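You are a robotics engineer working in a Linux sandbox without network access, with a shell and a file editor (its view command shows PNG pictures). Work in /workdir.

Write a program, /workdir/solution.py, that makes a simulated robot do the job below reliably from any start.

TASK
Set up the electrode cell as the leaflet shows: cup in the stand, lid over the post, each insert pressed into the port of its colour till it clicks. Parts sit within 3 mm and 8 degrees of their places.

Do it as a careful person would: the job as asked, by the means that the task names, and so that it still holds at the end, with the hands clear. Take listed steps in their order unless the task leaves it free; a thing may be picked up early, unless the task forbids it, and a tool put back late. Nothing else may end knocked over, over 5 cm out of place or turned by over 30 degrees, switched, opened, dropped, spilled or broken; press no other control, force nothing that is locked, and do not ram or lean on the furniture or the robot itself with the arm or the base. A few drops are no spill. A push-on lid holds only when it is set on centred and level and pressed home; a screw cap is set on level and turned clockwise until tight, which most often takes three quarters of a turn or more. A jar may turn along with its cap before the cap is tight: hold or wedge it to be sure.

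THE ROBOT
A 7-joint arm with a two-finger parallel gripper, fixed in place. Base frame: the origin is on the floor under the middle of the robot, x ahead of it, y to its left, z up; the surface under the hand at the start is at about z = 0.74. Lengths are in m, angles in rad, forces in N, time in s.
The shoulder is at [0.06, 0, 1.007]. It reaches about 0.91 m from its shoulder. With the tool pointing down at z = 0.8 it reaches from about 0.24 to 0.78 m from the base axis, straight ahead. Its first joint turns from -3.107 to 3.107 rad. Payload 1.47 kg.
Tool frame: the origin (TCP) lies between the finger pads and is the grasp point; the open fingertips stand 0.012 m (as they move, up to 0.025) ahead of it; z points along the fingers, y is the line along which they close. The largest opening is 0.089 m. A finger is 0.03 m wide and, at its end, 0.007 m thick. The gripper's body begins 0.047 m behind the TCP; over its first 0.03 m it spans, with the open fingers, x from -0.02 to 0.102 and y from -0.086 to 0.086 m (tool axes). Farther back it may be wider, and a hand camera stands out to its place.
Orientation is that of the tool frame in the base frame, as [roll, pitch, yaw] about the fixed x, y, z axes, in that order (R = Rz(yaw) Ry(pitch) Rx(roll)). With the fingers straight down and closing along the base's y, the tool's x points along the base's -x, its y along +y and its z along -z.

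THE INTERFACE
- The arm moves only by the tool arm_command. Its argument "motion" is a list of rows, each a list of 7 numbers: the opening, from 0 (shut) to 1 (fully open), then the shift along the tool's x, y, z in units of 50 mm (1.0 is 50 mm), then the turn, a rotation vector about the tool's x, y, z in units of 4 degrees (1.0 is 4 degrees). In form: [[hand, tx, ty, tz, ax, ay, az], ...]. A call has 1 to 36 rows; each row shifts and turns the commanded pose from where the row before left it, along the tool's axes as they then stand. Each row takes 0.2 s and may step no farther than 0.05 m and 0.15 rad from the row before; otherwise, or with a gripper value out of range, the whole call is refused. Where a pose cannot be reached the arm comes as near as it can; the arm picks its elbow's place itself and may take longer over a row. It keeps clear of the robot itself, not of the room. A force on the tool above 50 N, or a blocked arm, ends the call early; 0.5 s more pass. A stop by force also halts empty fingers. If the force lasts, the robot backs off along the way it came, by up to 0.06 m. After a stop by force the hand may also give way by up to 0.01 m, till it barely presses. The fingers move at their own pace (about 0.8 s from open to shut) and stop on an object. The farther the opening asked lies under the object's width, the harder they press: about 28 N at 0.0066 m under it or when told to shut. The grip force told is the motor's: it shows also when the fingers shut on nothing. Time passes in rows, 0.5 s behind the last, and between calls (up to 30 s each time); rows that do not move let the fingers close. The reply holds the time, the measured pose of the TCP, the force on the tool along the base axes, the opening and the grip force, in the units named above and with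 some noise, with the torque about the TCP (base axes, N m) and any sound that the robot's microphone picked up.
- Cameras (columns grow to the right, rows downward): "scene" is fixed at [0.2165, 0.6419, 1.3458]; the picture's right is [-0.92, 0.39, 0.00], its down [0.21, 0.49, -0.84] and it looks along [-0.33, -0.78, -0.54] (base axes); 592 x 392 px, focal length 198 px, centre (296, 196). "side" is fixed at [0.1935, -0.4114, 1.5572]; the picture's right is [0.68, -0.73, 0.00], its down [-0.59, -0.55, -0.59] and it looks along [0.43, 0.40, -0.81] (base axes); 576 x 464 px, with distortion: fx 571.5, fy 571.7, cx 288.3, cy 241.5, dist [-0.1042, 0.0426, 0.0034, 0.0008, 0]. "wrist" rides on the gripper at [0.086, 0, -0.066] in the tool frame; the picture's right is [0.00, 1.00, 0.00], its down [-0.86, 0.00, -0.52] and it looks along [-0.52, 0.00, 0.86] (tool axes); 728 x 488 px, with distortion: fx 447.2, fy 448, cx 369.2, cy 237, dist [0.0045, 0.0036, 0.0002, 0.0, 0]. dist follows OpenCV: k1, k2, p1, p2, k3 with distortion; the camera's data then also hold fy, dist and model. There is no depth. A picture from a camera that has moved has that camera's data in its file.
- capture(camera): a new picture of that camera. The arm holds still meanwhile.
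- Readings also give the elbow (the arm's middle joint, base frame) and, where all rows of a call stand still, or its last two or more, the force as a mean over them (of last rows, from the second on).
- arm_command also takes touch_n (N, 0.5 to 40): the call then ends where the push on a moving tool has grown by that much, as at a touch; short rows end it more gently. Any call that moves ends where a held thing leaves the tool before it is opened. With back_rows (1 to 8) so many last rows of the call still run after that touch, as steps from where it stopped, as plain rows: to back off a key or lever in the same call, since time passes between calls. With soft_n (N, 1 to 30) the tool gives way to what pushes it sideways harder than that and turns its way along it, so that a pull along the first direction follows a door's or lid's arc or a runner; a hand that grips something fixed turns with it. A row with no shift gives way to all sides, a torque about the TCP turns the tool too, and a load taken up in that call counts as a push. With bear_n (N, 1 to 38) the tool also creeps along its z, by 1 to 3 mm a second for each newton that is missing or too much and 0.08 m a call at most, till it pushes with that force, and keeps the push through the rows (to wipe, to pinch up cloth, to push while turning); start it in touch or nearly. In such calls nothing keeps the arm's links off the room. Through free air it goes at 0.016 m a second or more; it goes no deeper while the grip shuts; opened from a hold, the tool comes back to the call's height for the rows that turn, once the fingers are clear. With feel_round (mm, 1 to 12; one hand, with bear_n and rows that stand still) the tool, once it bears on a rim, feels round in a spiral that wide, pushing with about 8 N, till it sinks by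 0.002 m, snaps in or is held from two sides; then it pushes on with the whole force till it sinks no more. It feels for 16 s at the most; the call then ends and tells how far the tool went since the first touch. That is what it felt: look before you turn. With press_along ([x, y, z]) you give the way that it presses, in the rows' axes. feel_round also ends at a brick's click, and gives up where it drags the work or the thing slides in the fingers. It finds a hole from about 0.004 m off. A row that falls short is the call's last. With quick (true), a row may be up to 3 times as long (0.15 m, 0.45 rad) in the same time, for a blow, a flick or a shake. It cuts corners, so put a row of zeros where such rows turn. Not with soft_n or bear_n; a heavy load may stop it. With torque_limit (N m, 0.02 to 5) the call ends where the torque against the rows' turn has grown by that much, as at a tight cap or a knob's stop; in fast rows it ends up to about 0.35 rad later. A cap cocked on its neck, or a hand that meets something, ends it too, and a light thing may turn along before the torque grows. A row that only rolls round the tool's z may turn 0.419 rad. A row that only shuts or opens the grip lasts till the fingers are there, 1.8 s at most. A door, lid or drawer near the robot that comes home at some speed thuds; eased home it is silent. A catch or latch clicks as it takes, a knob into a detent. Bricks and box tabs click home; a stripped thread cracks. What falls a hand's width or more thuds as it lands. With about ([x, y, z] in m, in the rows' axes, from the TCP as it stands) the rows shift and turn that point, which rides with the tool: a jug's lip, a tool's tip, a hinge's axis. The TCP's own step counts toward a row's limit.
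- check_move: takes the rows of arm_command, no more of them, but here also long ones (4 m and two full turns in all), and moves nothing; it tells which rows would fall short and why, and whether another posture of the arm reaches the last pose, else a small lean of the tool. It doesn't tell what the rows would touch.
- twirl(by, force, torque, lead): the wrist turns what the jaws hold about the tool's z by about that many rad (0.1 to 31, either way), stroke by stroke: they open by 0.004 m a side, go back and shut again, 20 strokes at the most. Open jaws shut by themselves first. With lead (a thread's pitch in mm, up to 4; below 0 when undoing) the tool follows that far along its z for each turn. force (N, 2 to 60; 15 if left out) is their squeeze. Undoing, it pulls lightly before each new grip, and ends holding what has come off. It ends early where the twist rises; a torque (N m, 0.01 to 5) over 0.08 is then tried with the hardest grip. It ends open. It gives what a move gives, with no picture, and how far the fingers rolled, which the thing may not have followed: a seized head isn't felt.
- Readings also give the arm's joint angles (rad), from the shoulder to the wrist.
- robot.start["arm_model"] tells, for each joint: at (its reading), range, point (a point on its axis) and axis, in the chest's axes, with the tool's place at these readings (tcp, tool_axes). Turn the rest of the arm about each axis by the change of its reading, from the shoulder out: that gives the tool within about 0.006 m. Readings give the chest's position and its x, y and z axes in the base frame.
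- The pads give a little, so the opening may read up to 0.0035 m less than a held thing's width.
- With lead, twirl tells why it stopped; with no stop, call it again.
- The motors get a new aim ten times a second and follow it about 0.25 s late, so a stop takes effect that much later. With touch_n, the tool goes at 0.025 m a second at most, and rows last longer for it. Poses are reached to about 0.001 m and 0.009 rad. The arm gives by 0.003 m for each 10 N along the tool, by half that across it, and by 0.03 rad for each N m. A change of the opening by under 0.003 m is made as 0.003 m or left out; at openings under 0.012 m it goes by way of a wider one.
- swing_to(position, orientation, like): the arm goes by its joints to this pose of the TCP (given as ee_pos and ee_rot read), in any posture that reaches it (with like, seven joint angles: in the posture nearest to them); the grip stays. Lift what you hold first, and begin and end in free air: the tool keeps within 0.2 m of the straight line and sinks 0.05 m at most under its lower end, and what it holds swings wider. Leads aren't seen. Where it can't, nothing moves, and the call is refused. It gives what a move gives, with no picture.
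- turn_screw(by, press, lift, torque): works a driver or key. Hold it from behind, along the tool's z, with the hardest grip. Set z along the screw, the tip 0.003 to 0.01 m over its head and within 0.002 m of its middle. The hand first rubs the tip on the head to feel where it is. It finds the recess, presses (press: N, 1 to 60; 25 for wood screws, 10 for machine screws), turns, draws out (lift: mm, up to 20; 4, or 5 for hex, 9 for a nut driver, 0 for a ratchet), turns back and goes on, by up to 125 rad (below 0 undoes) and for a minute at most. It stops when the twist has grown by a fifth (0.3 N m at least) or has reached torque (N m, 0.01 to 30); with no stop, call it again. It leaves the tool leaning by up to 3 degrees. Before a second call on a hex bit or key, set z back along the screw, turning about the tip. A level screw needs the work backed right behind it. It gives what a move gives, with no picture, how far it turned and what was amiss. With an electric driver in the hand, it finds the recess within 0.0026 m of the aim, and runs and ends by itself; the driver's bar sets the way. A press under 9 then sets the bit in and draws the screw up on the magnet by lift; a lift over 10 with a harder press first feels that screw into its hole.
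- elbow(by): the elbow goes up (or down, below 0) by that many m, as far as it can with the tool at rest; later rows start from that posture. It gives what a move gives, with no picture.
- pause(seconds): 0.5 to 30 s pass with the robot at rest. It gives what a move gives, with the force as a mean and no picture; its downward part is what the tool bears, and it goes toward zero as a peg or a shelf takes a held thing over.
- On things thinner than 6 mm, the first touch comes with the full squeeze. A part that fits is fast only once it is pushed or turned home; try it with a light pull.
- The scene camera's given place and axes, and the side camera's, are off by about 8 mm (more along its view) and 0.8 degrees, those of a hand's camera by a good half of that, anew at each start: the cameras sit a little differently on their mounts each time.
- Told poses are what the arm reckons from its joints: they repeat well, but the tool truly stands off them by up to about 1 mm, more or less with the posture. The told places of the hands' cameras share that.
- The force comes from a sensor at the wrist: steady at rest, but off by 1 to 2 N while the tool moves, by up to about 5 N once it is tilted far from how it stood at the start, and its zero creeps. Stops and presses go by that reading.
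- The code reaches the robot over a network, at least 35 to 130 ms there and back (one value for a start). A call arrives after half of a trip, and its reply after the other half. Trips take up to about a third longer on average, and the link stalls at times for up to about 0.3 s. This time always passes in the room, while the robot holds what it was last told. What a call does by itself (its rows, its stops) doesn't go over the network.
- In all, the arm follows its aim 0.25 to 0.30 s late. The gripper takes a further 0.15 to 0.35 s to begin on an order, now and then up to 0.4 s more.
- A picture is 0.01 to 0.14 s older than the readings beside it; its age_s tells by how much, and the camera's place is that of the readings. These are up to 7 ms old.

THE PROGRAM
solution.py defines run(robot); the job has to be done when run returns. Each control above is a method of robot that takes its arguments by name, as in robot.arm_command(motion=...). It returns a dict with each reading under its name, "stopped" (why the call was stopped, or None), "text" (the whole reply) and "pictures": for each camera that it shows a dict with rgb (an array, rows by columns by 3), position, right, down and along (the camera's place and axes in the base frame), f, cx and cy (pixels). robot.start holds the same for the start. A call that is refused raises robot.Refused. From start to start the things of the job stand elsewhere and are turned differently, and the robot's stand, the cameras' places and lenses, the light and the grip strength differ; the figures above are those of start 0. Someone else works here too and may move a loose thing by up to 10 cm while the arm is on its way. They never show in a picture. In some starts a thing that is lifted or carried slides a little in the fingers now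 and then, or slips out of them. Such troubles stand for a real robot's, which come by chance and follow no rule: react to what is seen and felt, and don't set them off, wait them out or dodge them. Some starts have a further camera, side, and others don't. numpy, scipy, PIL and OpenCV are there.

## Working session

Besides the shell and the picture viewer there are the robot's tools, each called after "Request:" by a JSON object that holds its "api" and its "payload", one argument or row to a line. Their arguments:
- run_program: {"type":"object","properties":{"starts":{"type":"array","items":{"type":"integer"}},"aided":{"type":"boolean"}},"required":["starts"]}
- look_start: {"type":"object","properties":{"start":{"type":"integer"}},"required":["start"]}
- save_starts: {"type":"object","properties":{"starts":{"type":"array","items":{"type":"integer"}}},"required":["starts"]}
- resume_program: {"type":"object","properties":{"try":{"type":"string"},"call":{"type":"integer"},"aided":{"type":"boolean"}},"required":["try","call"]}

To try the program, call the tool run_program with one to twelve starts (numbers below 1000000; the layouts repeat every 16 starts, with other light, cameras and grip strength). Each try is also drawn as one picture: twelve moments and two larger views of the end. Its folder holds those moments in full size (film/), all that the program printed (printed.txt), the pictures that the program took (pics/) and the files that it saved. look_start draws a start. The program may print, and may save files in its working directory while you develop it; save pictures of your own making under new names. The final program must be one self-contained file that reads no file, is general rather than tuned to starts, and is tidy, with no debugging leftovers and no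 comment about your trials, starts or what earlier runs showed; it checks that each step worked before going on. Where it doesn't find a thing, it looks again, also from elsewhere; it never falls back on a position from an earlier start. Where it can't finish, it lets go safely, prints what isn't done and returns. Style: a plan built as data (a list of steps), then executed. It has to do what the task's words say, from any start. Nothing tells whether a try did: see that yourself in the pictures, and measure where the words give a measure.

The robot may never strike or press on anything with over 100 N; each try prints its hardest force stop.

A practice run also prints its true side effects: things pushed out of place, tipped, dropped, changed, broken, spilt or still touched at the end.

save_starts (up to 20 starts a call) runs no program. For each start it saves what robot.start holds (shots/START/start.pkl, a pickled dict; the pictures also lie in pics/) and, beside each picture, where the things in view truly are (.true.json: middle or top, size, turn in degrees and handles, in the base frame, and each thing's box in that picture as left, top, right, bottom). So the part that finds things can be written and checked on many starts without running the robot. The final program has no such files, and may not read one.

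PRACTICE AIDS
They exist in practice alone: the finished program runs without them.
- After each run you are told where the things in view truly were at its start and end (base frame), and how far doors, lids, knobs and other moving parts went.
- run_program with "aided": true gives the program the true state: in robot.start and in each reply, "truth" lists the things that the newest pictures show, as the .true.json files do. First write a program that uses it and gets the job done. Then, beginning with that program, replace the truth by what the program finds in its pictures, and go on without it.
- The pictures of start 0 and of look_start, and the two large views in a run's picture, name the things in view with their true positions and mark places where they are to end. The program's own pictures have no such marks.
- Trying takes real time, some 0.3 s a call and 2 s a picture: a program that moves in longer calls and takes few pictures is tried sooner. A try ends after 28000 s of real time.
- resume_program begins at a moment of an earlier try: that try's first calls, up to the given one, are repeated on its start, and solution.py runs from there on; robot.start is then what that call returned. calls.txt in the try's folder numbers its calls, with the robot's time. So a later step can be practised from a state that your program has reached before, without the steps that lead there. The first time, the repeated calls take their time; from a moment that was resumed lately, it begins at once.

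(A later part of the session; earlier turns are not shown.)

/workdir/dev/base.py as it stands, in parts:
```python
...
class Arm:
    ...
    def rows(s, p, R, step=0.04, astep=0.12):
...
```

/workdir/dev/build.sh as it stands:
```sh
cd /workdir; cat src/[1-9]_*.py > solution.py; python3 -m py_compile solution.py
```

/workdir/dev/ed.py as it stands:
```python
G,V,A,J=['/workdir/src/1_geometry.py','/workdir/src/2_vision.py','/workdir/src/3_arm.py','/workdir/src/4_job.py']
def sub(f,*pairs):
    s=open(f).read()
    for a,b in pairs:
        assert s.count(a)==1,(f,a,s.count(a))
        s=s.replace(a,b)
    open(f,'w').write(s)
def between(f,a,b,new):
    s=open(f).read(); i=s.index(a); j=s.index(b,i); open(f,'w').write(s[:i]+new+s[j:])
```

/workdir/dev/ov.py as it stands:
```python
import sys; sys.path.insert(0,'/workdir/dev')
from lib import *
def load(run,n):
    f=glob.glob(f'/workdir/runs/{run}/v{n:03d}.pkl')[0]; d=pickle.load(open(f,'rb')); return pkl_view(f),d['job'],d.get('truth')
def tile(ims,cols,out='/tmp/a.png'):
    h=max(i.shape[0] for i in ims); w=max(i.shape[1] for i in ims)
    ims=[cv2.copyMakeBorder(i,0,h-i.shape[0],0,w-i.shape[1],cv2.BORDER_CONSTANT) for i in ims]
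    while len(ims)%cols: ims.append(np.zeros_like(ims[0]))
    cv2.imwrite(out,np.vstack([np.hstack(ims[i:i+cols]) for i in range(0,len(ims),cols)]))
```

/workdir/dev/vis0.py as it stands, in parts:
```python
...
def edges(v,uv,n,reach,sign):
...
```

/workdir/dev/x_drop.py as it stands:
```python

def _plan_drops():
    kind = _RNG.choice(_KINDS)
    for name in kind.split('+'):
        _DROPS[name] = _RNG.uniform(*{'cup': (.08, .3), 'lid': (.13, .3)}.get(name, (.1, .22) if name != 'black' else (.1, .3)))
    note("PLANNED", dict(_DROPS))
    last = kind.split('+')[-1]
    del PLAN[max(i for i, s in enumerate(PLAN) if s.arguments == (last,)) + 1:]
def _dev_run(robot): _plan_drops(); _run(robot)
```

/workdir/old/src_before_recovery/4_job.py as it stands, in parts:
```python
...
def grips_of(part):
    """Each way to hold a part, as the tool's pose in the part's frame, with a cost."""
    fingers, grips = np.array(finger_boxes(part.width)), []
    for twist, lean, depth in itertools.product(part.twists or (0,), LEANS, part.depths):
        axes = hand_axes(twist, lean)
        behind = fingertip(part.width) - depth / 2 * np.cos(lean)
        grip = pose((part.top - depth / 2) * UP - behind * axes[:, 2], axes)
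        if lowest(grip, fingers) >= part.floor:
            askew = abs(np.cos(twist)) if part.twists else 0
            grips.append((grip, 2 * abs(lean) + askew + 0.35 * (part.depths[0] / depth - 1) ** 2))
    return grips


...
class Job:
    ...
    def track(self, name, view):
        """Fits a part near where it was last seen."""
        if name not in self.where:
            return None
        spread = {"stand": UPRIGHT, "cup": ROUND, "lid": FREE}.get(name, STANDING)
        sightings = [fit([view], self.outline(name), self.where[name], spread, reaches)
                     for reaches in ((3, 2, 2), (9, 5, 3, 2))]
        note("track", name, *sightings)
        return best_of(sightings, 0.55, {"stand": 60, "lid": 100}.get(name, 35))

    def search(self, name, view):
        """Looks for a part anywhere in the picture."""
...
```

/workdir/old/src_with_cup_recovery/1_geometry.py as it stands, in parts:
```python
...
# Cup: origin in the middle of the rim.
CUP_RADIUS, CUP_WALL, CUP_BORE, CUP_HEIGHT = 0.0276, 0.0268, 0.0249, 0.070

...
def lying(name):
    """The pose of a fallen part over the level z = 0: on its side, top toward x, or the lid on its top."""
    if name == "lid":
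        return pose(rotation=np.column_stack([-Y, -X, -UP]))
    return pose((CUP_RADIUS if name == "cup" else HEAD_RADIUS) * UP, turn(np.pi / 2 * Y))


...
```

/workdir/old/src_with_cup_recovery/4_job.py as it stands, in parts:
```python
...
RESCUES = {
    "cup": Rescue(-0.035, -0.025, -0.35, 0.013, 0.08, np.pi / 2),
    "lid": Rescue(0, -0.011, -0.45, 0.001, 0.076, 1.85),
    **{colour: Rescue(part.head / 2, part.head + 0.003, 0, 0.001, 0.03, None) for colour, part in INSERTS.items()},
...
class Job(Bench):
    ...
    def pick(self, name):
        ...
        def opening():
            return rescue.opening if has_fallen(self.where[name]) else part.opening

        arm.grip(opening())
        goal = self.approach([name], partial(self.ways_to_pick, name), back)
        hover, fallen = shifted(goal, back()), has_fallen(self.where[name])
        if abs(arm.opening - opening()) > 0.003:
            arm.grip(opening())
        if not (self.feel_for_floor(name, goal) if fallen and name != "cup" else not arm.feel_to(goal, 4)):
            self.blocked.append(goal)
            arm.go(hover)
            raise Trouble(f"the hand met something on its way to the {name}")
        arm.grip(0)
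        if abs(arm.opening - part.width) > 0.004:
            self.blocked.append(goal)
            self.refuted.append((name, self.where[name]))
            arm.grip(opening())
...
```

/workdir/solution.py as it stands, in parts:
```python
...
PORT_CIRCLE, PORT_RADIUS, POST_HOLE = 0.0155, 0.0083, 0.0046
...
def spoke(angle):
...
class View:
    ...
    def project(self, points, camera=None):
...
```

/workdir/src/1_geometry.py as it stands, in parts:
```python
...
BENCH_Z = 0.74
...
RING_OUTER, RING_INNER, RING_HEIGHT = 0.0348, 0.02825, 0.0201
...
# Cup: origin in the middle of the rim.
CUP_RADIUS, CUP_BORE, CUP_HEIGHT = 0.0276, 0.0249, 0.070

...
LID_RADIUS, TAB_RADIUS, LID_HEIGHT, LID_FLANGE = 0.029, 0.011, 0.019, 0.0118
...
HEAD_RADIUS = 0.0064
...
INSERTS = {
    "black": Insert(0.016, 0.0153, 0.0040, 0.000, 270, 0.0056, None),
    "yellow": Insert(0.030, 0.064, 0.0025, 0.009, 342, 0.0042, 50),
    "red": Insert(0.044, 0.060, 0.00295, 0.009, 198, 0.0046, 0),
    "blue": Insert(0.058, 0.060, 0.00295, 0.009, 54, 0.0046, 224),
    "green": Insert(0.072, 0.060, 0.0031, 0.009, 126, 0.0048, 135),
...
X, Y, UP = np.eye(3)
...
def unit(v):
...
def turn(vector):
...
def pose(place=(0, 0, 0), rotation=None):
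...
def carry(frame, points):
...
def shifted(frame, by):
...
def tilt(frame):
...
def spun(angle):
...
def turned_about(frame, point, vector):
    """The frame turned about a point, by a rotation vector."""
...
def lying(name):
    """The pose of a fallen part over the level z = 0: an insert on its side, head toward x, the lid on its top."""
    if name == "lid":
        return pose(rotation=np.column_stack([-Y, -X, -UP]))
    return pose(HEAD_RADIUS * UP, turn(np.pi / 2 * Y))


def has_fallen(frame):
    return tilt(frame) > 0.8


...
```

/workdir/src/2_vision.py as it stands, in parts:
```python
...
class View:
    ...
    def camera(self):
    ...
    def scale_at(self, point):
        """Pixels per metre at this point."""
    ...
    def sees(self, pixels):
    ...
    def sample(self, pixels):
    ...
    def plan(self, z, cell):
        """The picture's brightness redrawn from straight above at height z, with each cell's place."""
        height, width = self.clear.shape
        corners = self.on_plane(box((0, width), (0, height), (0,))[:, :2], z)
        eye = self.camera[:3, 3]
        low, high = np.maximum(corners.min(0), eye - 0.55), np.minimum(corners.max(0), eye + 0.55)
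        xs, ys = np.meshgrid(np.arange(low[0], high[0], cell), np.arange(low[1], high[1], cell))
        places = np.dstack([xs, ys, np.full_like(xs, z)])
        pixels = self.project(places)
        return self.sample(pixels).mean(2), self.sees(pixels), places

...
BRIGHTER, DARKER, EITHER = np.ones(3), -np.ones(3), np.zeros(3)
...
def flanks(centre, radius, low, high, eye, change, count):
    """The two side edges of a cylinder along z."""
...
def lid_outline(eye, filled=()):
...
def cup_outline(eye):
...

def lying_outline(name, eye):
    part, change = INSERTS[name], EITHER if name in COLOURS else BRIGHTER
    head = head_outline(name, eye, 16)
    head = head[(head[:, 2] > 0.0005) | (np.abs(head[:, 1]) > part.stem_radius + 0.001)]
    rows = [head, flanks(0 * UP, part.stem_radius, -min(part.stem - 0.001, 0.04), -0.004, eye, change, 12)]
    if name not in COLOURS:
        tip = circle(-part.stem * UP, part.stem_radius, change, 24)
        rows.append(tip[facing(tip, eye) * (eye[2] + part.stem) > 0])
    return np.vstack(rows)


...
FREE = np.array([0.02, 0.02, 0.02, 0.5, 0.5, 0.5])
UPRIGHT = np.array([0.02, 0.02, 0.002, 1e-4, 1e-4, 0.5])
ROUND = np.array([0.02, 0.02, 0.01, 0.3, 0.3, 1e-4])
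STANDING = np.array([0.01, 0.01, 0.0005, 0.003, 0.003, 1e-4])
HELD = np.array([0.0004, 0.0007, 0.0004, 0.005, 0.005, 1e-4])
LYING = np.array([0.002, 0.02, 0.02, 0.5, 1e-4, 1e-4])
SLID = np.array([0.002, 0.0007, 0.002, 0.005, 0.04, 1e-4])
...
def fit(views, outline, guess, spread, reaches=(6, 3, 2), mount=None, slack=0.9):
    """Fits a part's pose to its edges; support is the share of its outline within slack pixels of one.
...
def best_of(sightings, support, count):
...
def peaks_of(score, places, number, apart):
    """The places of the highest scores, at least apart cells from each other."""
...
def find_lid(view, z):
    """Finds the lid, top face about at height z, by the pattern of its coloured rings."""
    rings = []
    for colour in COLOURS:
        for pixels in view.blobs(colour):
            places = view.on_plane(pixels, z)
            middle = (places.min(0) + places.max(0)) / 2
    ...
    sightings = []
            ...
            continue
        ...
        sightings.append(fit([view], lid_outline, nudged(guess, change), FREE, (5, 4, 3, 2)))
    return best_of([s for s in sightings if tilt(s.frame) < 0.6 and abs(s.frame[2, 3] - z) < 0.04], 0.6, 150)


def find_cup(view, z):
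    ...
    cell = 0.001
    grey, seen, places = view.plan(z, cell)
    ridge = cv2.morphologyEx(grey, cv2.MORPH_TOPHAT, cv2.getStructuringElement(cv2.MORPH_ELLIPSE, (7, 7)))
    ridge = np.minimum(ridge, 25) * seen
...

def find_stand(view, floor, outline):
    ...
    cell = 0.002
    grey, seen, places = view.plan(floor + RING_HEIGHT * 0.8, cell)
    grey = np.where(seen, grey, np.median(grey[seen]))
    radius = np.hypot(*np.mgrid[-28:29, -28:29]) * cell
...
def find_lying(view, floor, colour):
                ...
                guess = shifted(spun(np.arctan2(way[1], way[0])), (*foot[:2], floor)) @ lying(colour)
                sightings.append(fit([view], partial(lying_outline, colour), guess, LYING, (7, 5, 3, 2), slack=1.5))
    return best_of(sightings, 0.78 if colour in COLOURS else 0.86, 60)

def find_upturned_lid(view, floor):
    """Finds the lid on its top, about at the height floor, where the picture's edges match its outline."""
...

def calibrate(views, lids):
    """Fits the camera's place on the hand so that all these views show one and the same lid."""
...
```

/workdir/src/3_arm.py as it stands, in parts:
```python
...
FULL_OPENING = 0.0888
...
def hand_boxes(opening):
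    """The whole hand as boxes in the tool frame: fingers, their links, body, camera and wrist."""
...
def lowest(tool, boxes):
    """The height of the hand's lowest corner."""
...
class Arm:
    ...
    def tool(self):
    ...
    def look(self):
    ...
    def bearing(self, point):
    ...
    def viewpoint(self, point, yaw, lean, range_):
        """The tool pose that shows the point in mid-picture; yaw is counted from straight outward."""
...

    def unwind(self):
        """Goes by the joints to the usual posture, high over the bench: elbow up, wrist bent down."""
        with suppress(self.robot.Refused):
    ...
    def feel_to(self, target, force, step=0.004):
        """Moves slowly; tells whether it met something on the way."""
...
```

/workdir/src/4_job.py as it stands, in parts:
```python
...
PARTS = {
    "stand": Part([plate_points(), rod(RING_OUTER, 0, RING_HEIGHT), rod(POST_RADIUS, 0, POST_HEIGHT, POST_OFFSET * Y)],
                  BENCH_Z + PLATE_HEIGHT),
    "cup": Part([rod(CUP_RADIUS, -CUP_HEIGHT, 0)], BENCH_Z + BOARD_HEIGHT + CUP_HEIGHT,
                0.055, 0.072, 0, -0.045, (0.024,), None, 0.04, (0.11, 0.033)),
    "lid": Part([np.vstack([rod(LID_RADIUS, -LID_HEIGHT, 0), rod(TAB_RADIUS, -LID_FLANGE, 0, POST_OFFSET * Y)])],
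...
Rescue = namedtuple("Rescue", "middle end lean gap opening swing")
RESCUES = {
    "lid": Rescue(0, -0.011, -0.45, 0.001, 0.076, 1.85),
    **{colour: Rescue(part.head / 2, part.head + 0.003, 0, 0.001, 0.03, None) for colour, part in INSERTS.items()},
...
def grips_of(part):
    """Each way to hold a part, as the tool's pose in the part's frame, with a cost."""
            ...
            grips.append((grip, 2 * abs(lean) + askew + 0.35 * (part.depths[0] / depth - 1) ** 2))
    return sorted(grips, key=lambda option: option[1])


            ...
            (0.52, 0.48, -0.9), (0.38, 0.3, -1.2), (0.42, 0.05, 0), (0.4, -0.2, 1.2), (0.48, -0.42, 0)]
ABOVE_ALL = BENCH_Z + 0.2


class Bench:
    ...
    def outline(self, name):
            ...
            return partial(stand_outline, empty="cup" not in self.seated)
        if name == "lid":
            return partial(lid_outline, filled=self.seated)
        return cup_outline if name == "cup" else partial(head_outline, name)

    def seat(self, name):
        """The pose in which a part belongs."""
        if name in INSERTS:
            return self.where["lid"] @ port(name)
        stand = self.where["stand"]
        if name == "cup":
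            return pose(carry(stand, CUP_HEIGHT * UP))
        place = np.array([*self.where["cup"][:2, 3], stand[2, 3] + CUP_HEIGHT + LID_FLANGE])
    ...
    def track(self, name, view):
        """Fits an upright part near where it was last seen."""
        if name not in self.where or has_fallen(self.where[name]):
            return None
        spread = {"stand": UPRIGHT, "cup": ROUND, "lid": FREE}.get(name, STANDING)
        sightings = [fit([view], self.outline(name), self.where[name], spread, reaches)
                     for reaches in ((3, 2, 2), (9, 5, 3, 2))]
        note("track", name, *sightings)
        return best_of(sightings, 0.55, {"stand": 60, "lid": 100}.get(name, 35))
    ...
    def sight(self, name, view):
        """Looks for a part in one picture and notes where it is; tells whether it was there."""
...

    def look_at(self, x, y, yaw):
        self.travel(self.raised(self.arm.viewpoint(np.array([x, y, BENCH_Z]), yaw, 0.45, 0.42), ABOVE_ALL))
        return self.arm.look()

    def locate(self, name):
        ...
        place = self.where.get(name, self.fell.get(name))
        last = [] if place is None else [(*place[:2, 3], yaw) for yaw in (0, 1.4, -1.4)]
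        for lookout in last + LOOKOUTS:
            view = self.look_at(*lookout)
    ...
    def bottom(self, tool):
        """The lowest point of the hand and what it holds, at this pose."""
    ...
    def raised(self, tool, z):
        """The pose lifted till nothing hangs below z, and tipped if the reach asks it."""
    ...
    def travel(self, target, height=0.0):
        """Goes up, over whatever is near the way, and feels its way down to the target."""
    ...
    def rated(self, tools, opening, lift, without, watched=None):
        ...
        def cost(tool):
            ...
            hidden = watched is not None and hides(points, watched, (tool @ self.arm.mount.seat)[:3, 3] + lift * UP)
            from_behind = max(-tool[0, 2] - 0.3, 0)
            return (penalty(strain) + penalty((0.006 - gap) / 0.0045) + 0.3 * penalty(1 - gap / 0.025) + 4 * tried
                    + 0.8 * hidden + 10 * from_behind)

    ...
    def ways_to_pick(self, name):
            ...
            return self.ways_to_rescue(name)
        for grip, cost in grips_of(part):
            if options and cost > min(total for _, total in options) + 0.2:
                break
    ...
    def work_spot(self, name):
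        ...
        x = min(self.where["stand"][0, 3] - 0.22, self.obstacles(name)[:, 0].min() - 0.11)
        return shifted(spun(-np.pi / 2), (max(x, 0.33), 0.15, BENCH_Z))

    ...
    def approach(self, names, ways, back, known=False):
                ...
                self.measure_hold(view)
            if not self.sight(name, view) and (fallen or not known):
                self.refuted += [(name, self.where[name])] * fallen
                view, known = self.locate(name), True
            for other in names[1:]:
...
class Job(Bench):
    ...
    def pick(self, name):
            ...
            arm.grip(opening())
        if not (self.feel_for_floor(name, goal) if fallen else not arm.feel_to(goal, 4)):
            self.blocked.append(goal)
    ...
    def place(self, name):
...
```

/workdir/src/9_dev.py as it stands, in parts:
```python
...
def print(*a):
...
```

```bash
cd /workdir; cat > /tmp/e.py <<'E'
import sys; sys.path.insert(0,'/workdir/dev')
from ed import *
sub(G,('''    """The pose of a fallen part over the level z = 0: an insert on its side, head toward x, the lid on its top."""''',
'''    """The pose of a fallen part over the level z = 0: on its side, top toward x, or the lid on its top."""'''),
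('''    return pose(HEAD_RADIUS * UP, turn(np.pi / 2 * Y))''','''    return pose((CUP_RADIUS if name == "cup" else HEAD_RADIUS) * UP, turn(np.pi / 2 * Y))'''),
("CUP_RADIUS, CUP_BORE, CUP_HEIGHT = 0.0276, 0.0249, 0.070","CUP_RADIUS, CUP_WALL, CUP_BORE, CUP_HEIGHT = 0.0276, 0.0268, 0.0249, 0.070"),
("    return tilt(frame) > 0.8","    return tilt(frame) > 0.9"))
sub(V,('''def lying_outline(name, eye):
''','''def cup_flanks(eye):
    return flanks(0 * UP, CUP_WALL, 0.004 - CUP_HEIGHT, -0.006, eye, DARKER, 24)


def fallen_outline(name, eye):
    if name not in INSERTS:
        return lid_outline(eye) if name == "lid" else np.vstack([cup_outline(eye), cup_flanks(eye)])
'''),
("partial(lying_outline, colour)","partial(fallen_outline, colour)"),
("""        \"\"\"The picture's brightness redrawn from straight above at height z, with each cell's place.\"\"\"""",
 """        \"\"\"The picture redrawn from straight above at height z, with a mask of what is seen and each cell's place.\"\"\""""),
("return self.sample(pixels).mean(2), self.sees(pixels), places","return self.sample(pixels), self.sees(pixels), places"),
("""    grey, seen, places = view.plan(z, cell)
    ridge = cv2.morphologyEx(grey, cv2""","""    rgb, seen, places = view.plan(z, cell)
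    ridge = cv2.morphologyEx(rgb.mean(2), cv2"""),
("""    grey, seen, places = view.plan(floor + RING_HEIGHT * 0.8, cell)
    grey = np.where(seen, grey, np.median(grey[seen]))""","""    rgb, seen, places = view.plan(floor + RING_HEIGHT * 0.8, cell)
    grey = np.where(seen, rgb.mean(2), np.median(rgb[seen]))"""),
("""    return best_of([s for s in sightings if tilt(s.frame) < 0.6 and abs(s.frame[2, 3] - z) < 0.04], 0.6, 150)""",
 """    return best_of([s for s in sightings if not has_fallen(s.frame) and abs(s.frame[2, 3] - z) < 0.04], 0.6, 150)"""))
between(V,'def find_upturned_lid(','def calibrate(','''def match_sides(view, z, frame, rows, number):
    """Level poses at height z in which both sides of a pale part's outline, lying in this frame, meet edges."""
    cell, half = 0.002, 45
    rgb, seen, places = view.plan(z, cell)
    slope = np.dstack(np.gradient(cv2.GaussianBlur(rgb.min(2), (0, 0), 0.8))[::-1])
    slope *= (seen / (np.linalg.norm(slope, axis=2) + 2))[..., None]
    points, inward = carry(frame, rows[:, :3]), rows[:, 3:6] @ frame[:3, :3].T * rows[:, 9:10]

    def match(spot, side):
        cells = np.round(carry(spot, points[side])[:, :2] / cell).astype(int) + half
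        kernel = np.zeros((2 * half + 1, 2 * half + 1, 2), np.float32)
        np.add.at(kernel, (cells[:, 1], cells[:, 0]), carry(spot, inward[side])[:, :2])
        return sum(cv2.filter2D(slope[..., i], -1, kernel[..., i]) for i in range(2))

    spots = [spun(angle) for angle in np.arange(36) * np.pi / 18]
    scores = [np.minimum(match(spot, points[:, 1] < 0), match(spot, points[:, 1] > 0)) for spot in spots]
    peaks = peaks_of(np.max(scores, axis=0), np.dstack([places, np.argmax(scores, axis=0)]), number, 12)
    return [shifted(spots[int(best)], place) for *place, best in peaks]


def find_upturned_lid(view, floor):
    """Finds the lid on its top, about at the height floor."""
    sightings = [fit([view], lid_outline, spot @ shifted(lying("lid"), -LID_FLANGE * UP), FREE, (7, 5, 3, 2), slack=1.5)
                 for spot in match_sides(view, floor + LID_FLANGE, lying("lid"), lid_outline(-UP), 5)]
    return best_of([s for s in sightings if abs(s.frame[2, 3] - floor) < 0.05], 0.8, 100)


def find_lying_cup(view, floor):
    """Finds the cup on its side by its flanks. Glass is easily mistaken, so its rim has to show as an open ring."""
    frame, sightings = pose(CUP_HEIGHT / 2 * X, lying("cup")[:3, :3]), []
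    for spot in match_sides(view, floor + CUP_RADIUS, frame, cup_flanks(-X), 6):
        for along, end in itertools.product(np.arange(-3, 4) * 0.006, (0, np.pi)):
            guess = spot @ pose(along * X) @ spun(end) @ frame
            if abs(unit(view.camera[:3, 3] - guess[:3, 3]) @ guess[:3, 2]) > 0.3:
                sightings.append(fit([view], partial(fallen_outline, "cup"), guess, LYING, (6, 4, 2), slack=1.5))
    return best_of(sightings, 0.75, 150)


''')
sub(V,("LYING = np.array([0.002, 0.02, 0.02, 0.5, 1e-4, 1e-4])","LYING = np.array([0.003, 0.02, 0.02, 0.5, 0.02, 1e-4])"))
sub(A,('''    def unwind(self):
''','''    def is_wound(self):
        return abs(self.reading["joint angles"][0] - self.bearing(self.tool[:3, 3])) > 1.5

    def unwind(self):
'''))
sub(J,('''    "lid": Rescue(0,''','''    "cup": Rescue(-0.035, -0.025, -0.35, 0.013, 0.08, np.pi / 2),
    "lid": Rescue(0,'''),
('if fallen else not arm.feel_to(goal, 4)','if fallen and name != "cup" else not arm.feel_to(goal, 4)'),
('''        """Fits an upright part near where it was last seen."""
        if name not in self.where or has_fallen(self.where[name]):
            return None
        spread = {"stand": UPRIGHT, "cup": ROUND, "lid": FREE}.get(name, STANDING)
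        sightings = [fit([view], self.outline(name), self.where[name], spread, reaches)
                     for reaches in ((3, 2, 2), (9, 5, 3, 2))]
''','''        """Fits a part near where it was last seen."""
        if name not in self.where:
            return None
        outline, slack = self.outline(name), 0.9
        spread = {"stand": UPRIGHT, "cup": ROUND, "lid": FREE}.get(name, STANDING)
        if has_fallen(self.where[name]):
            outline, spread, slack = partial(fallen_outline, name), FREE if name == "lid" else LYING, 1.8
        sightings = [fit([view], outline, self.where[name], spread, reaches, slack=slack)
                     for reaches in ((3, 2, 2), (9, 5, 3, 2))]
'''),
('''            if name == "lid":
                chances.append((find_upturned_lid, BENCH_Z + 0.002))
            elif name in INSERTS:
                chances += [(partial(find_lying, colour=name), z) for z in (BENCH_Z + 0.002, *(z for _, z in chances))]
''','''            if name in INSERTS:
                chances += [(partial(find_lying, colour=name), z) for z in (BENCH_Z + 0.002, *(z for _, z in chances))]
            else:
                chances.append((find_lying_cup if name == "cup" else find_upturned_lid, BENCH_Z + 0.003))
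'''),
('''    def look_at(self, x, y, yaw):
        self.travel(self.raised(self.arm.viewpoint(np.array([x, y, BENCH_Z]), yaw, 0.45, 0.42), ABOVE_ALL))
        return self.arm.look()
''','''    def look_at(self, x, y, yaw, lean=0.45):
        """A picture of this place on the bench, from high above all things."""
        arm = self.arm
        if arm.is_wound() and self.bottom(arm.tool)[2] > ABOVE_ALL - 0.02:
            arm.unwind()
        with suppress(OutOfReach):
            self.travel(self.raised(arm.viewpoint(np.array([x, y, BENCH_Z]), yaw, lean, 0.42), ABOVE_ALL))
        if not self.held and arm.opening < 0.06:
            arm.grip(FULL_OPENING)
        return arm.look()
'''),
('''        last = [] if place is None else [(*place[:2, 3], yaw) for yaw in (0, 1.4, -1.4)]
''','''        last = [] if place is None else [(*place[:2, 3], *angles) for angles in SIDES]
'''),
('''ABOVE_ALL = BENCH_Z + 0.2
''','''# The yaws and leans from which a part's last place is looked at.
SIDES = [(0, 0.45), (1.3, -0.1), (2.5, -0.1), (-1.3, -0.1), (-2.5, -0.1)]
ABOVE_ALL = BENCH_Z + 0.2
'''),
('''        return shifted(spun(-np.pi / 2), (max(x, 0.33), 0.15, BENCH_Z))''',
'''        place = np.array([max(x, 0.33), np.interp(x, (0.33, 0.46), (0.33, 0.15)), BENCH_Z])
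        return shifted(spun(self.arm.bearing(place) - np.pi / 2), place)'''),
('''            if not self.sight(name, view) and (fallen or not known):
                self.refuted += [(name, self.where[name])] * fallen
''','''            if not self.sight(name, view) and not known:
'''),
('''            from_behind = max(-tool[0, 2] - 0.3, 0)
''','''            from_behind, sunk = max(-tool[0, 2] - 0.3, 0), max(BENCH_Z - lowest(tool, boxes), 0)
'''),
("+ 0.8 * hidden + 10 * from_behind)","+ 0.8 * hidden + 10 * from_behind + 1000 * sunk)"),
('''        for grip, cost in grips_of(part):
            if options and''','''        grips = grips_of(part)
        if name == "lid" and abs(frame[2, 0]) > 0.3:
            grips += [(turned_about(grip, -0.006 * UP, np.copysign(tip, frame[2, 0]) * Y), cost + tip)
                      for grip, cost in grips for tip in (0.15, 0.3)]
        for grip, cost in sorted(grips, key=lambda option: option[1]):
            if options and'''),
("    return sorted(grips, key=lambda option: option[1])\n","    return grips\n"))
E
python3 /tmp/e.py; sh dev/build.sh; cat > dev/t_tmp.py <<'E'
from ov import *
for run,ns in [('015_start77',[79,82,85,88,94]),]:
    for n in ns:
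        v,job,truth=load(run,n); s=find_lid(v,.767); print(n,s and (np.round(s.frame[:3,3],4),np.degrees(tilt(s.frame)),s.support,s.frame[2,:3].round(2)))
fr=s.frame
g=grips_of(PARTS['lid'])[0][0]
for tip in (0,.15,.3): print(np.degrees(np.arccos(-(fr@turned_about(g,-.006*UP,np.copysign(tip,fr[2,0])*Y))[2,2])), lowest(fr@turned_about(g,-.006*UP,np.copysign(tip,fr[2,0])*Y),hand_boxes(.072)))
for run in ['014_start55','015_start66','015_start67','015_start75','015_start76','011_start32','011_start38']:
    out=[]
    for f in sorted(glob.glob(f'/workdir/runs/{run}/v*.pkl'))[14:]:
        v,job,truth=load(run,int(f[-7:-4]))
        t=[x for x in truth if 'lid' in x['name']]
        if job['held']: continue
        s=find_upturned_lid(v,.743); up=t and t[0].get('tilt',0)>120
        if s or up: out.append(f[-7:-4]+':'+('MISS' if not s else f"{s.support:.2f}"+('' if up and np.linalg.norm(s.frame[:2,3]-t[0]['centre'][:2])<.02 else 'F')))
    print(run,' '.join(out))
E
cd dev; OMP_NUM_THREADS=1 python3 t_tmp.py
```

```text
79 (array([0.5652, 0.094 , 0.7694]), np.float64(38.849326294362875), 0.9075144508670521, array([ 0.55, -0.3 ,  0.78]))
82 None
85 (array([0.5657, 0.0946, 0.7696]), np.float64(38.583857799072376), 0.9277456647398844, array([ 0.55, -0.29,  0.78]))
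88 (array([0.5655, 0.0945, 0.7707]), np.float64(38.4916413990416), 0.9219653179190751, array([ 0.55, -0.29,  0.78]))
94 NoneTraceback (most recent call last):
  File "/workdir/dev/t_tmp.py", line 5, in <module>
    fr=s.frame
       ^^^^^^^
AttributeError: 'NoneType' object has no attribute 'frame'
```

```bash
cd /workdir/dev; sed -i 's/\[79,82,85,88,94\]/[88]/' t_tmp.py; OMP_NUM_THREADS=1 python3 t_tmp.py; cd ..; sh dev/build.sh; cat dev/x_drop.py >> solution.py; echo "_KINDS=['cup']" >> solution.py
```

```text
88 (array([0.5655, 0.0945, 0.7707]), np.float64(38.4916413990416), 0.9219653179190751, array([ 0.55, -0.29,  0.78]))
38.4916413990416 0.7334543952470381
31.14018752184325 0.7383328798406591
24.510064186427854 0.7437315362828643
014_start55 076:1.00 080:0.96 097:0.91 109:1.00F 113:0.84F 123:0.99 128:0.97 145:0.93 163:1.00F 167:0.82F
015_start66 082:0.99 087:0.97 106:0.93 113:0.93 131:1.00F 135:0.83F
015_start67 078:0.97 082:0.97 099:0.92 118:0.99F 122:0.81F
015_start75 092:1.00 096:0.97 113:0.93 131:0.96F 135:0.86F 143:0.98F 147:0.84F
015_start76 070:0.95F 086:1.00 091:1.00 109:0.90 128:1.00F 132:0.87F
011_start32 053:1.00F 060:0.89F 071:1.00 074:0.98 078:MISS 081:1.00 084:MISS
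011_start38 066:0.94F
```

```bash
cd /workdir; cat > /tmp/e.py <<'E'
import sys; sys.path.insert(0,'/workdir/dev')
from ed import *
sub(V,('''    """Finds the lid on its top, about at the height floor."""
''','''    """Finds the lid on its top, about at the height floor: its outline without the coloured rings."""
    def is_plain(frame):
        ports = view.project(carry(frame, PORT_CIRCLE * spoke(np.linspace(0, 2 * np.pi, 60))))
        return np.mean(np.ptp(view.sample(ports[None]), axis=2) > 40) < 0.1

'''),
("return best_of([s for s in sightings if abs(s.frame[2, 3] - floor) < 0.05], 0.8, 100)",
 "return best_of([s for s in sightings if abs(s.frame[2, 3] - floor) < 0.05 and is_plain(s.frame)], 0.8, 100)"))
E
python3 /tmp/e.py; (cd dev; OMP_NUM_THREADS=1 python3 t_tmp.py | tail -7); sh dev/build.sh; cat dev/x_drop.py >> solution.py; echo "_KINDS=['cup']" >> solution.py
```

```text
014_start55 076:1.00 080:0.96 097:0.91 123:0.99 128:0.97 145:0.93
015_start66 082:0.99 087:0.97 106:0.93 113:0.93
015_start67 078:0.97 082:0.97 099:0.92
015_start75 092:1.00 096:0.97 113:0.93
015_start76 086:1.00 091:1.00 109:0.90
011_start32 071:1.00 074:0.98 078:MISS 081:1.00 084:MISS
011_start38 
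```

Request:
{"api": "run_program", "payload": {
  "starts": [80,81,82,83,86,88,92,95],
  "aided": true
}}

```text
start 80: the program ran to its end; ended at 857 s after 396 calls; force stops 0; side effects: none; picture: runs/016_start80/film.png
truly, at the start (base frame, m): cell stand middle [0.562, -0.027, 0.797], turned 176.0 degrees; glass cell cup middle [0.573, 0.269, 0.783], turned 103.0 degrees; cell lid middle [0.598, 0.128, 0.757], turned -105.0 degrees; port stopper middle [0.583, -0.34, 0.816], turned -98.0 degrees; gas inlet tube middle [0.588, -0.304, 0.803], turned -98.0 degrees; counter electrode middle [0.593, -0.269, 0.812], turned -98.0 degrees; reference electrode middle [0.598, -0.233, 0.819], turned -98.0 degrees; working electrode middle [0.602, -0.197, 0.827], turned -98.0 degrees; cell parts board middle [0.61, 0.218, 0.744], turned -79.0 degrees
truly, at the end (base frame, m): cell stand middle [0.562, -0.027, 0.797], turned 176.0 degrees; glass cell cup middle [0.422, 0.283, 0.768], turned -41.0 degrees; cell lid middle [0.598, 0.128, 0.757], turned -105.0 degrees; port stopper middle [0.583, -0.34, 0.816], turned -98.0 degrees; gas inlet tube middle [0.588, -0.304, 0.803], turned -98.0 degrees; counter electrode middle [0.593, -0.269, 0.812], turned -98.0 degrees; reference electrode middle [0.598, -0.233, 0.819], turned -98.0 degrees; working electrode middle [0.602, -0.197, 0.827], turned -98.0 degrees; electrode holder middle [0.593, -0.269, 0.778], turned -98.0 degrees
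#46 cup in the stand: the hand was stopped on its way: practice drop
#96 cup in the stand: the cup was not found
#147 cup in the stand: the cup was not found
#197 cup in the stand: the cup was not found
#246 cup in the stand: the cup was not found
#297 cup in the stand: the cup was not found
#346 cup in the stand: the cup was not found
#396 cup in the stand: the cup was not found
#396 not done: cup in the stand

start 81: the program ran to its end; ended at 476 s after 211 calls; force stops 0; side effects: none; picture: runs/016_start81/film.png
truly, at the start (base frame, m): cell stand middle [0.611, 0.097, 0.797], turned -114.0 degrees; glass cell cup middle [0.516, 0.414, 0.781], turned -31.0 degrees; cell lid middle [0.521, 0.249, 0.757], turned -29.0 degrees; port stopper middle [0.579, -0.233, 0.816], turned -96.0 degrees; gas inlet tube middle [0.583, -0.197, 0.803], turned -96.0 degrees; counter electrode middle [0.587, -0.162, 0.812], turned -96.0 degrees; reference electrode middle [0.591, -0.126, 0.819], turned -96.0 degrees; working electrode middle [0.595, -0.09, 0.827], turned -96.0 degrees; cell parts board middle [0.544, 0.31, 0.744], turned -73.0 degrees; electrode holder middle [0.587, -0.162, 0.778], turned -96.0 degrees
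truly, at the end (base frame, m): cell stand middle [0.611, 0.097, 0.797], turned -114.0 degrees; glass cell cup middle [0.617, 0.215, 0.779], turned 103.0 degrees; cell lid middle [0.52, 0.249, 0.757], turned -29.0 degrees; port stopper middle [0.579, -0.233, 0.816], turned -96.0 degrees; gas inlet tube middle [0.583, -0.197, 0.803], turned -96.0 degrees; counter electrode middle [0.587, -0.162, 0.812], turned -96.0 degrees; reference electrode middle [0.591, -0.126, 0.819], turned -96.0 degrees; working electrode middle [0.595, -0.09, 0.827], turned -96.0 degrees; cell leaflet middle [0.816, 0.146, 0.873], turned -89.0 degrees; cell parts board middle [0.544, 0.31, 0.744], turned -73.0 degrees; electrode holder middle [0.587, -0.162, 0.778], turned -96.0 degrees
#51 cup in the stand: the hand was stopped on its way: practice drop
#82 cup in the stand: the hand met something on its way to the cup
#105 cup in the stand: the hand met something on its way to the cup
#125 cup in the stand: the hand met something on its way to the cup
#146 cup in the stand: the hand met something on its way to the cup
#166 cup in the stand: the hand met something on its way to the cup
#191 cup in the stand: the hand met something on its way to the cup
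#210 cup in the stand: the hand met something on its way to the cup
#210 not done: cup in the stand

start 82: the program ran to its end; ended at 1053 s after 496 calls; force stops 0; side effects: cell cup broken; picture: runs/016_start82/film.png
truly, at the start (base frame, m): cell stand middle [0.561, 0.141, 0.797], turned 9.0 degrees; glass cell cup middle [0.585, 0.444, 0.783], turned 18.0 degrees; cell lid middle [0.618, 0.287, 0.757], turned -86.0 degrees; port stopper middle [0.568, -0.184, 0.816], turned -75.0 degrees; gas inlet tube middle [0.559, -0.149, 0.803], turned -75.0 degrees; counter electrode middle [0.55, -0.115, 0.812], turned -75.0 degrees; reference electrode middle [0.541, -0.08, 0.819], turned -75.0 degrees; working electrode middle [0.532, -0.045, 0.827], turned -75.0 degrees; cell parts board middle [0.56, 0.359, 0.744], turned -88.0 degrees; cell leaflet middle [0.817, 0.213, 0.873], turned -97.0 degrees
truly, at the end (base frame, m): cell stand middle [0.561, 0.141, 0.797], turned 9.0 degrees; glass cell cup middle [5.287, 15.185, -60.029], turned 5.0 degrees; cell lid middle [0.618, 0.287, 0.757], turned -86.0 degrees; port stopper middle [0.568, -0.184, 0.816], turned -75.0 degrees; gas inlet tube middle [0.559, -0.149, 0.803], turned -75.0 degrees; counter electrode middle [0.55, -0.115, 0.812], turned -75.0 degrees; reference electrode middle [0.541, -0.08, 0.819], turned -75.0 degrees; working electrode middle [0.532, -0.045, 0.827], turned -75.0 degrees; electrode holder middle [0.55, -0.115, 0.778], turned -75.0 degrees
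#47 cup in the stand: the hand was stopped on its way: practice drop
#194 cup in the stand: the hand was stopped on its way: stopped in row 6: the held thing left the tool; the commanded pose is now the measured one
#246 cup in the stand: the cup was not found
#295 cup in the stand: the cup was not found
#346 cup in the stand: the cup was not found
#395 cup in the stand: the cup was not found
#445 cup in the stand: the cup was not found
#496 cup in the stand: the cup was not found
#496 not done: cup in the stand

start 83: the program ran to its end; ended at 125 s after 77 calls; force stops 0; side effects: none; picture: runs/016_start83/film.png
truly, at the start (base frame, m): cell stand middle [0.707, -0.06, 0.797], turned 36.0 degrees; glass cell cup middle [0.707, 0.201, 0.783], turned -11.0 degrees; cell lid middle [0.6, 0.236, 0.755], turned 72.0 degrees; port stopper middle [0.645, -0.363, 0.816], turned -82.0 degrees; gas inlet tube middle [0.64, -0.328, 0.803], turned -82.0 degrees; counter electrode middle [0.635, -0.292, 0.812], turned -82.0 degrees; reference electrode middle [0.63, -0.256, 0.819], turned -82.0 degrees; working electrode middle [0.625, -0.221, 0.827], turned -82.0 degrees; cell parts board middle [0.659, 0.17, 0.744], turned -96.0 degrees
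truly, at the end (base frame, m): cell stand middle [0.707, -0.06, 0.797], turned 36.0 degrees; glass cell cup middle [0.71, -0.064, 0.797], turned -81.0 degrees; cell lid middle [0.6, 0.236, 0.755], turned 72.0 degrees; port stopper middle [0.645, -0.363, 0.816], turned -82.0 degrees; gas inlet tube middle [0.64, -0.328, 0.803], turned -82.0 degrees; counter electrode middle [0.635, -0.292, 0.812], turned -82.0 degrees; reference electrode middle [0.63, -0.256, 0.819], turned -82.0 degrees; working electrode middle [0.625, -0.221, 0.827], turned -82.0 degrees; cell leaflet middle [0.912, -0.002, 0.873], turned -90.0 degrees; electrode holder middle [0.635, -0.292, 0.778], turned -82.0 degrees; cell parts board middle [0.658, 0.17, 0.744], turned -97.0 degrees; blue scrub top middle [0.897, -0.432, 0.788], its own corners (two of the hem, then the upper outer ends) [[0.803, -0.441, 0.747], [0.907, -0.413, 0.746], [0.816, -0.562, 0.756], [0.828, -0.373, 0.745]], the middle of its top edge [1.007, -0.465, 0.749], 12% lying open
#46 cup in the stand: the hand was stopped on its way: practice drop

start 86: the program ran to its end; ended at 864 s after 402 calls; force stops 0; side effects: none; picture: runs/016_start86/film.png
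truly, at the start (base frame, m): cell stand middle [0.616, 0.096, 0.797], turned -156.0 degrees; glass cell cup middle [0.621, 0.368, 0.783], turned 9.0 degrees; cell lid middle [0.61, 0.249, 0.757], turned -93.0 degrees; port stopper middle [0.651, -0.232, 0.816], turned -98.0 degrees; gas inlet tube middle [0.656, -0.196, 0.803], turned -98.0 degrees; counter electrode middle [0.661, -0.161, 0.812], turned -98.0 degrees; reference electrode middle [0.666, -0.125, 0.819], turned -98.0 degrees; working electrode middle [0.672, -0.09, 0.827], turned -98.0 degrees; cell parts board middle [0.612, 0.291, 0.744], turned -93.0 degrees
truly, at the end (base frame, m): cell stand middle [0.616, 0.096, 0.797], turned -156.0 degrees; glass cell cup middle [0.598, 0.243, 0.794], turned -19.0 degrees; cell lid middle [0.61, 0.247, 0.757], turned -92.0 degrees; port stopper middle [0.651, -0.232, 0.816], turned -98.0 degrees; gas inlet tube middle [0.656, -0.196, 0.803], turned -98.0 degrees; counter electrode middle [0.661, -0.161, 0.812], turned -98.0 degrees; reference electrode middle [0.666, -0.125, 0.819], turned -98.0 degrees; working electrode middle [0.672, -0.09, 0.827], turned -98.0 degrees; electrode holder middle [0.661, -0.161, 0.778], turned -98.0 degrees
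#47 cup in the stand: the hand was stopped on its way: practice drop
#98 cup in the stand: the cup was not found
#148 cup in the stand: the cup was not found
#199 cup in the stand: the cup was not found
#249 cup in the stand: the cup was not found
#300 cup in the stand: the cup was not found
#349 cup in the stand: the cup was not found
#402 cup in the stand: the cup was not found
#402 not done: cup in the stand

start 88: the program ran to its end; ended at 1493 s after 683 calls; force stops 0; side effects: none; picture: runs/016_start88/film.png
truly, at the start (base frame, m): cell stand middle [0.561, -0.007, 0.797], turned 115.0 degrees; glass cell cup middle [0.536, 0.253, 0.78], turned 65.0 degrees; cell lid middle [0.649, 0.245, 0.757], turned -31.0 degrees; port stopper middle [0.583, -0.296, 0.816], turned -89.0 degrees; gas inlet tube middle [0.583, -0.26, 0.803], turned -89.0 degrees; counter electrode middle [0.582, -0.224, 0.812], turned -89.0 degrees; reference electrode middle [0.582, -0.188, 0.819], turned -89.0 degrees; working electrode middle [0.582, -0.152, 0.827], turned -89.0 degrees; cell parts board middle [0.61, 0.21, 0.744], turned -90.0 degrees
truly, at the end (base frame, m): cell stand middle [0.561, -0.007, 0.797], turned 115.0 degrees; glass cell cup middle [0.396, 0.315, 0.768], turned -120.0 degrees; cell lid middle [0.649, 0.245, 0.757], turned -31.0 degrees; port stopper middle [0.583, -0.296, 0.816], turned -89.0 degrees; gas inlet tube middle [0.583, -0.26, 0.803], turned -89.0 degrees; counter electrode middle [0.582, -0.224, 0.812], turned -89.0 degrees; reference electrode middle [0.582, -0.188, 0.819], turned -89.0 degrees; working electrode middle [0.582, -0.152, 0.827], turned -89.0 degrees; cell parts board middle [0.61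, 0.21, 0.744], turned -90.0 degrees
#47 cup in the stand: the hand was stopped on its way: practice drop
#97 cup in the stand: the cup was not found
#147 cup in the stand: the cup was not found
#229 cup in the stand: the hand was stopped on its way: stopped in row 6: the held thing left the tool; the commanded pose is now the measured one
#350 cup in the stand: the hand was stopped on its way: stopped in row 5: the held thing left the tool; the commanded pose is now the measured one
#428 cup in the stand: the hand was stopped on its way: stopped in row 6: the held thing left the tool; the commanded pose is now the measured one
#576 cup in the stand: the cup could not be righted
#682 cup in the stand: the fingers did not close on the cup
#682 not done: cup in the stand

start 92: the program ran to its end; ended at 135 s after 85 calls; force stops 0; side effects: none; picture: runs/016_start92/film.png
truly, at the start (base frame, m): cell stand middle [0.739, 0.089, 0.797], turned -82.0 degrees; glass cell cup middle [0.718, 0.329, 0.783], turned 86.0 degrees; cell lid middle [0.724, 0.227, 0.757], turned -125.0 degrees; port stopper middle [0.704, -0.178, 0.816], turned -82.0 degrees; gas inlet tube middle [0.699, -0.142, 0.803], turned -82.0 degrees; counter electrode middle [0.693, -0.106, 0.812], turned -82.0 degrees; reference electrode middle [0.688, -0.071, 0.819], turned -82.0 degrees; working electrode middle [0.683, -0.035, 0.827], turned -82.0 degrees
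truly, at the end (base frame, m): cell stand middle [0.739, 0.089, 0.797], turned -82.0 degrees; glass cell cup middle [0.733, 0.088, 0.797], turned 82.0 degrees; cell lid middle [0.721, 0.225, 0.757], turned -126.0 degrees; port stopper middle [0.704, -0.178, 0.816], turned -82.0 degrees; gas inlet tube middle [0.699, -0.142, 0.803], turned -82.0 degrees; counter electrode middle [0.693, -0.106, 0.812], turned -82.0 degrees; reference electrode middle [0.688, -0.071, 0.819], turned -82.0 degrees; working electrode middle [0.683, -0.035, 0.827], turned -82.0 degrees; electrode holder middle [0.693, -0.106, 0.778], turned -82.0 degrees; cell leaflet middle [0.972, 0.114, 0.873], turned -88.0 degrees; cell parts board middle [0.749, 0.313, 0.744], turned -104.0 degrees; blue scrub top middle [0.947, -0.282, 0.788], its own corners (two of the hem, then the upper outer ends) [[0.853, -0.291, 0.747], [0.957, -0.263, 0.746], [0.866, -0.412, 0.756], [0.878, -0.223, 0.745]], the middle of its top edge [1.057, -0.315, 0.749], 12% lying open
#49 cup in the stand: the hand was stopped on its way: practice drop

start 95: the program ran to its end; ended at 347 s after 160 calls; force stops 0; side effects: none; picture: runs/016_start95/film.png
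truly, at the start (base frame, m): cell stand middle [0.651, 0.041, 0.797], turned -2.0 degrees; glass cell cup middle [0.659, 0.327, 0.783], turned 14.0 degrees; cell lid middle [0.654, 0.231, 0.757], turned 165.0 degrees; port stopper middle [0.66, -0.281, 0.816], turned -84.0 degrees; gas inlet tube middle [0.656, -0.245, 0.803], turned -84.0 degrees; counter electrode middle [0.652, -0.209, 0.812], turned -84.0 degrees; reference electrode middle [0.649, -0.173, 0.819], turned -84.0 degrees; working electrode middle [0.645, -0.137, 0.827], turned -84.0 degrees
truly, at the end (base frame, m): cell stand middle [0.651, 0.041, 0.797], turned -2.0 degrees; glass cell cup middle [0.651, 0.035, 0.797], turned -127.0 degrees; cell lid middle [0.654, 0.231, 0.757], turned 165.0 degrees; port stopper middle [0.66, -0.281, 0.816], turned -84.0 degrees; gas inlet tube middle [0.656, -0.245, 0.803], turned -84.0 degrees; counter electrode middle [0.652, -0.209, 0.812], turned -84.0 degrees; reference electrode middle [0.649, -0.173, 0.819], turned -84.0 degrees; working electrode middle [0.645, -0.137, 0.827], turned -84.0 degrees; cell leaflet middle [0.892, 0.071, 0.873], turned -95.0 degrees; electrode holder middle [0.652, -0.209, 0.778], turned -84.0 degrees; cell parts board middle [0.674, 0.275, 0.744], turned -106.0 degrees
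#58 cup in the stand: the hand was stopped on its way: practice drop
```

```bash
cd /workdir; python3 dev/sumr.py '016*' 520 | sed 's/\(- \)\{4,\}/-… /g'; grep -v "arm_c 3 " runs/016_start82/notes.txt | awk '/#194 >>>/{exit} {print}' | tail -22 | cut -c1-190
```

```text
80 #46<the hand was stopped on its way: practice drop> -… #96<the cup was not found> -… #147<the cup was not found> -… #197<the cup was not found> -… #246<the cup was not found> -… #297<the cup was not found> -… #346<the cup was not found> -… #396<the cup was not found> #396<cup in the stand>
81 #51<the hand was stopped on its way: practice drop> - - #61[606,222,756 t-0.9,0.5 s0.81] -… #82<the hand met something on its way to the cup> -… #105<the hand met something on its way to the cup> -… #125<the hand met something on its way to the cup> -… #146<the hand met something on its way to the cup> -… #166<the hand met something on its way to the cup> -… #191<the hand met something on its way to the cup> -… #210<the hand met something on its way to the cup> #210<cup in the sta
82 #47<the hand was stopped on its way: practice drop> - - #57[676,514,771 t0.5,0.9 s0.91] - - - #71[677,514,771 t0.5,0.9 s0.76] - SET - - - SET - - - SET - - - SET - - - SET #184[328,326,811 t0.0,-0.0 s1.00] #194<the hand was stopped on its way: the held thing left the too> -… #246<the cup was not found> -… #295<the cup was not found> -… #346<the cup was not found> -… #395<the cup was not found> - - - -
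83 #46<the hand was stopped on its way: practice drop> #50[732,78,811 t-0.0,0.0 s1.00] #77<cup in the stand>
86 #47<the hand was stopped on its way: practice drop> -… #98<the cup was not found> -… #148<the cup was not found> -… #199<the cup was not found> -… #249<the cup was not found> -… #300<the cup was not found> -… #349<the cup was not found> -… #402<the cup was not found> #402<cup in the stand>
88 #47<the hand was stopped on its way: practice drop> -… #97<the cup was not found> -… #147<the cup was not found> - - - #160[442,242,775 t-0.8,0.6 s0.77] - - - SET #188[343,316,770 t0.7,-0.7 s0.80] - - - SET - - - #229<the hand was stopped on its way: the held thing left the too> - #236[314,266,774 t0.7,-0.7 s0.96] - - - SET - - - SET - - - SET - - - SET - - - #350<the hand was stopped on its way: the held thing left the too> - #358[351,309,774 t0.8,-0.6 s0.9
92 #49<the hand was stopped on its way: practice drop> #53[720,238,838 t0.1,-0.3 s0.84] #73[735,89,761 t-0.0,0.0 s0.77] #85[735,88,762 t-0.0,0.0 s0.71] #85<cup in the stand>
95 #58<the hand was stopped on its way: practice drop> - - - #71[655,376,778 t-0.1,1.0 s0.80] - - #82[653,381,778 t-0.1,1.0 s0.71] - SET - - #109[432,190,770 t0.4,-0.9 s0.78] - SET #128[421,210,812 t0.0,-0.0 s1.00] #141[653,35,763 t-0.0,-0.0 s0.72] #144[653,35,764 t0.0,-0.0 s0.68] #160[653,35,763 t0.0,-0.0 s0.74] #160<cup in the stand>
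#168 track cup [343.9 314.8 773.5] h-43.0 z[0.732 -0.681] s0.14/192 [342.6 314.9 772.0] h-43.5 z[0.725 -0.688] s0.18/192
#168 search cup None
#168 approach ['cup'] (-0.41 0.07 -0.13) 0.143 [329.5 327.3 784.9] h137.6 z[-0.257 0.241] (0.28 0.90 0.56) 0
  .170 t362.4 arm_c 15 ['touch_n=4'] p[0.3298, 0.3265, 0.7854] F[0.74, -0.45, 0.71] w0.0804 g0.0 j7 1.47 
  .172 t366.8 arm_c 7  p[0.33, 0.3262, 0.8249] F[0.73, -0.1, 0.21] w0.0545 g27.7 j7 1.426 
  .173 t369.1 arm_c 9  p[0.3301, 0.3263, 0.9863] F[0.65, -0.47, 0.4] w0.0545 g27.4 j7 1.553 
  .174 t372.8 arm_c 15  p[0.3139, 0.34, 0.9985] F[-2.4, 3.24, -3.73] w0.0545 g27.8 j7 2.314 
  .175 t380.6 arm_c 36 ['touch_n=8'] p[0.3143, 0.3389, 0.8215] F[-2.1, 3.7, -3.9] w0.0545 g27.7 j7 2.522 
  .176 t382.0 arm_c 4 ['touch_n=8'] p[0.3143, 0.3388, 0.8113] F[-2.44, 3.43, -3.8] w0.0545 g27.7 j7 2.532 
  .177 t384.7 arm_c 13 ['touch_n=3'] p[0.3146, 0.3381, 0.7862] F[-2.9, 3.1, -2.2] w0.0545 g27.8 j7 2.559 {'stopped in row 11': 'the force on the tool changed by as much as was asked; the com
#177 set down cup True (1.15 -0.82 -5.30) (0.18 2.82 0.53)
  .180 t389.9 arm_c 8  p[0.2724, 0.3762, 0.8066] F[-2.53, 3.58, -2.59] w0.0888 g0.1 j7 2.524 
  .181 t391.9 arm_c 7  p[0.273, 0.3766, 0.9686] F[-2.56, 3.12, -2.49] w0.0888 g0.0 j7 2.353 
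  .182 t396.1 arm_c 18  p[0.2537, 0.3354, 1.064] F[-1.11, 0.14, -0.66] w0.0888 g0.0 j7 0.616 
#184 search cup [328.3 326.5 811.1] h-0.0 z[0.006 -0.008] s1.00/144
  .186 t401.9 arm_c 8  p[0.329, 0.3252, 0.859] F[0.06, 0.38, -0.63] w0.072 g0.0 j7 0.396 
#188 track cup [328.4 325.5 810.1] h-0.0 z[0.001 -0.003] s0.97/144 [328.4 325.5 810.1] h-0.0 z[0.001 -0.004] s0.97/144
#188 approach ['cup'] (0.29 -0.33 -0.81) 0.481 [328.4 325.5 807.9] h-120.0 z[-0.001 0.003] (0.30 -0.17 0.60) 0.002
  .190 t408.1 arm_c 15 ['touch_n=4'] p[0.3283, 0.3257, 0.8086] F[-0.02, 0.55, -0.13] w0.072 g0.2 j7 0.454 
  .192 t411.9 arm_c 7  p[0.3288, 0.3253, 0.8489] F[0.26, 0.13, -0.81] w0.0547 g27.5 j7 0.405 
#193 hold cup moved (-0.15 -0.28 -0.23) (-0.015 0.041 0.000) [-0.2 0.3 -1.2] h-180.0 z[-0.002 -0.000] s1.00/89
  .194 t413.8 arm_c 6  p[0.3282, 0.3253, 0.942] F[-0.1, -0.09, -0.01] w0.0316 g1.5 j7 0.351 {'heard': 'thud', 'stopped in row 6': 'the held thing left the tool; the commanded pose is now the
```

```bash
cd /workdir; cat > dev/crops.py <<'E'
from ov import *
# usage: crops.py key cols size run:n,n,n ...
key,cols,size=sys.argv[1],int(sys.argv[2]),int(sys.argv[3]); ims=[]
for a in sys.argv[4:]:
    run,ns=a.split(':'); have=sorted(int(f[-7:-4]) for f in glob.glob(f'/workdir/runs/{run}/v*.pkl'))
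    if '+' in ns: n0,k=map(int,ns.split('+')); ns=[n for n in have if n>=n0][:k]
    else: ns=[min(have,key=lambda h:abs(h-int(n))) for n in ns.split(',')]
    for n in ns:
        v,job,truth=load(run,n); t=[x for x in truth if key in x['name']]
        im=np.clip(v.image[:,:,::-1],0,255).astype(np.uint8)
        if t:
            c=np.array(t[0]['centre']); uv=v.project(c); h=min(int(v.scale_at(c)*.07),300)
            im=cv2.getRectSubPix(im,(2*h,2*h),tuple(map(float,uv)))
        im=cv2.resize(im,(size,size),interpolation=cv2.INTER_CUBIC); cv2.putText(im,f"{run[-2:]}/{n} t{t[0].get('tilt',0) if t else '?'}",(3,14),0,.5,(0,0,255),1); ims.append(im)
tile(ims,cols)
E
cd dev; python3 crops.py cup 5 230 016_start80:47+5 016_start81:52+5 016_start86:48+5 016_start88:48+5 016_start82:48+5
```

```text
(no output)
```

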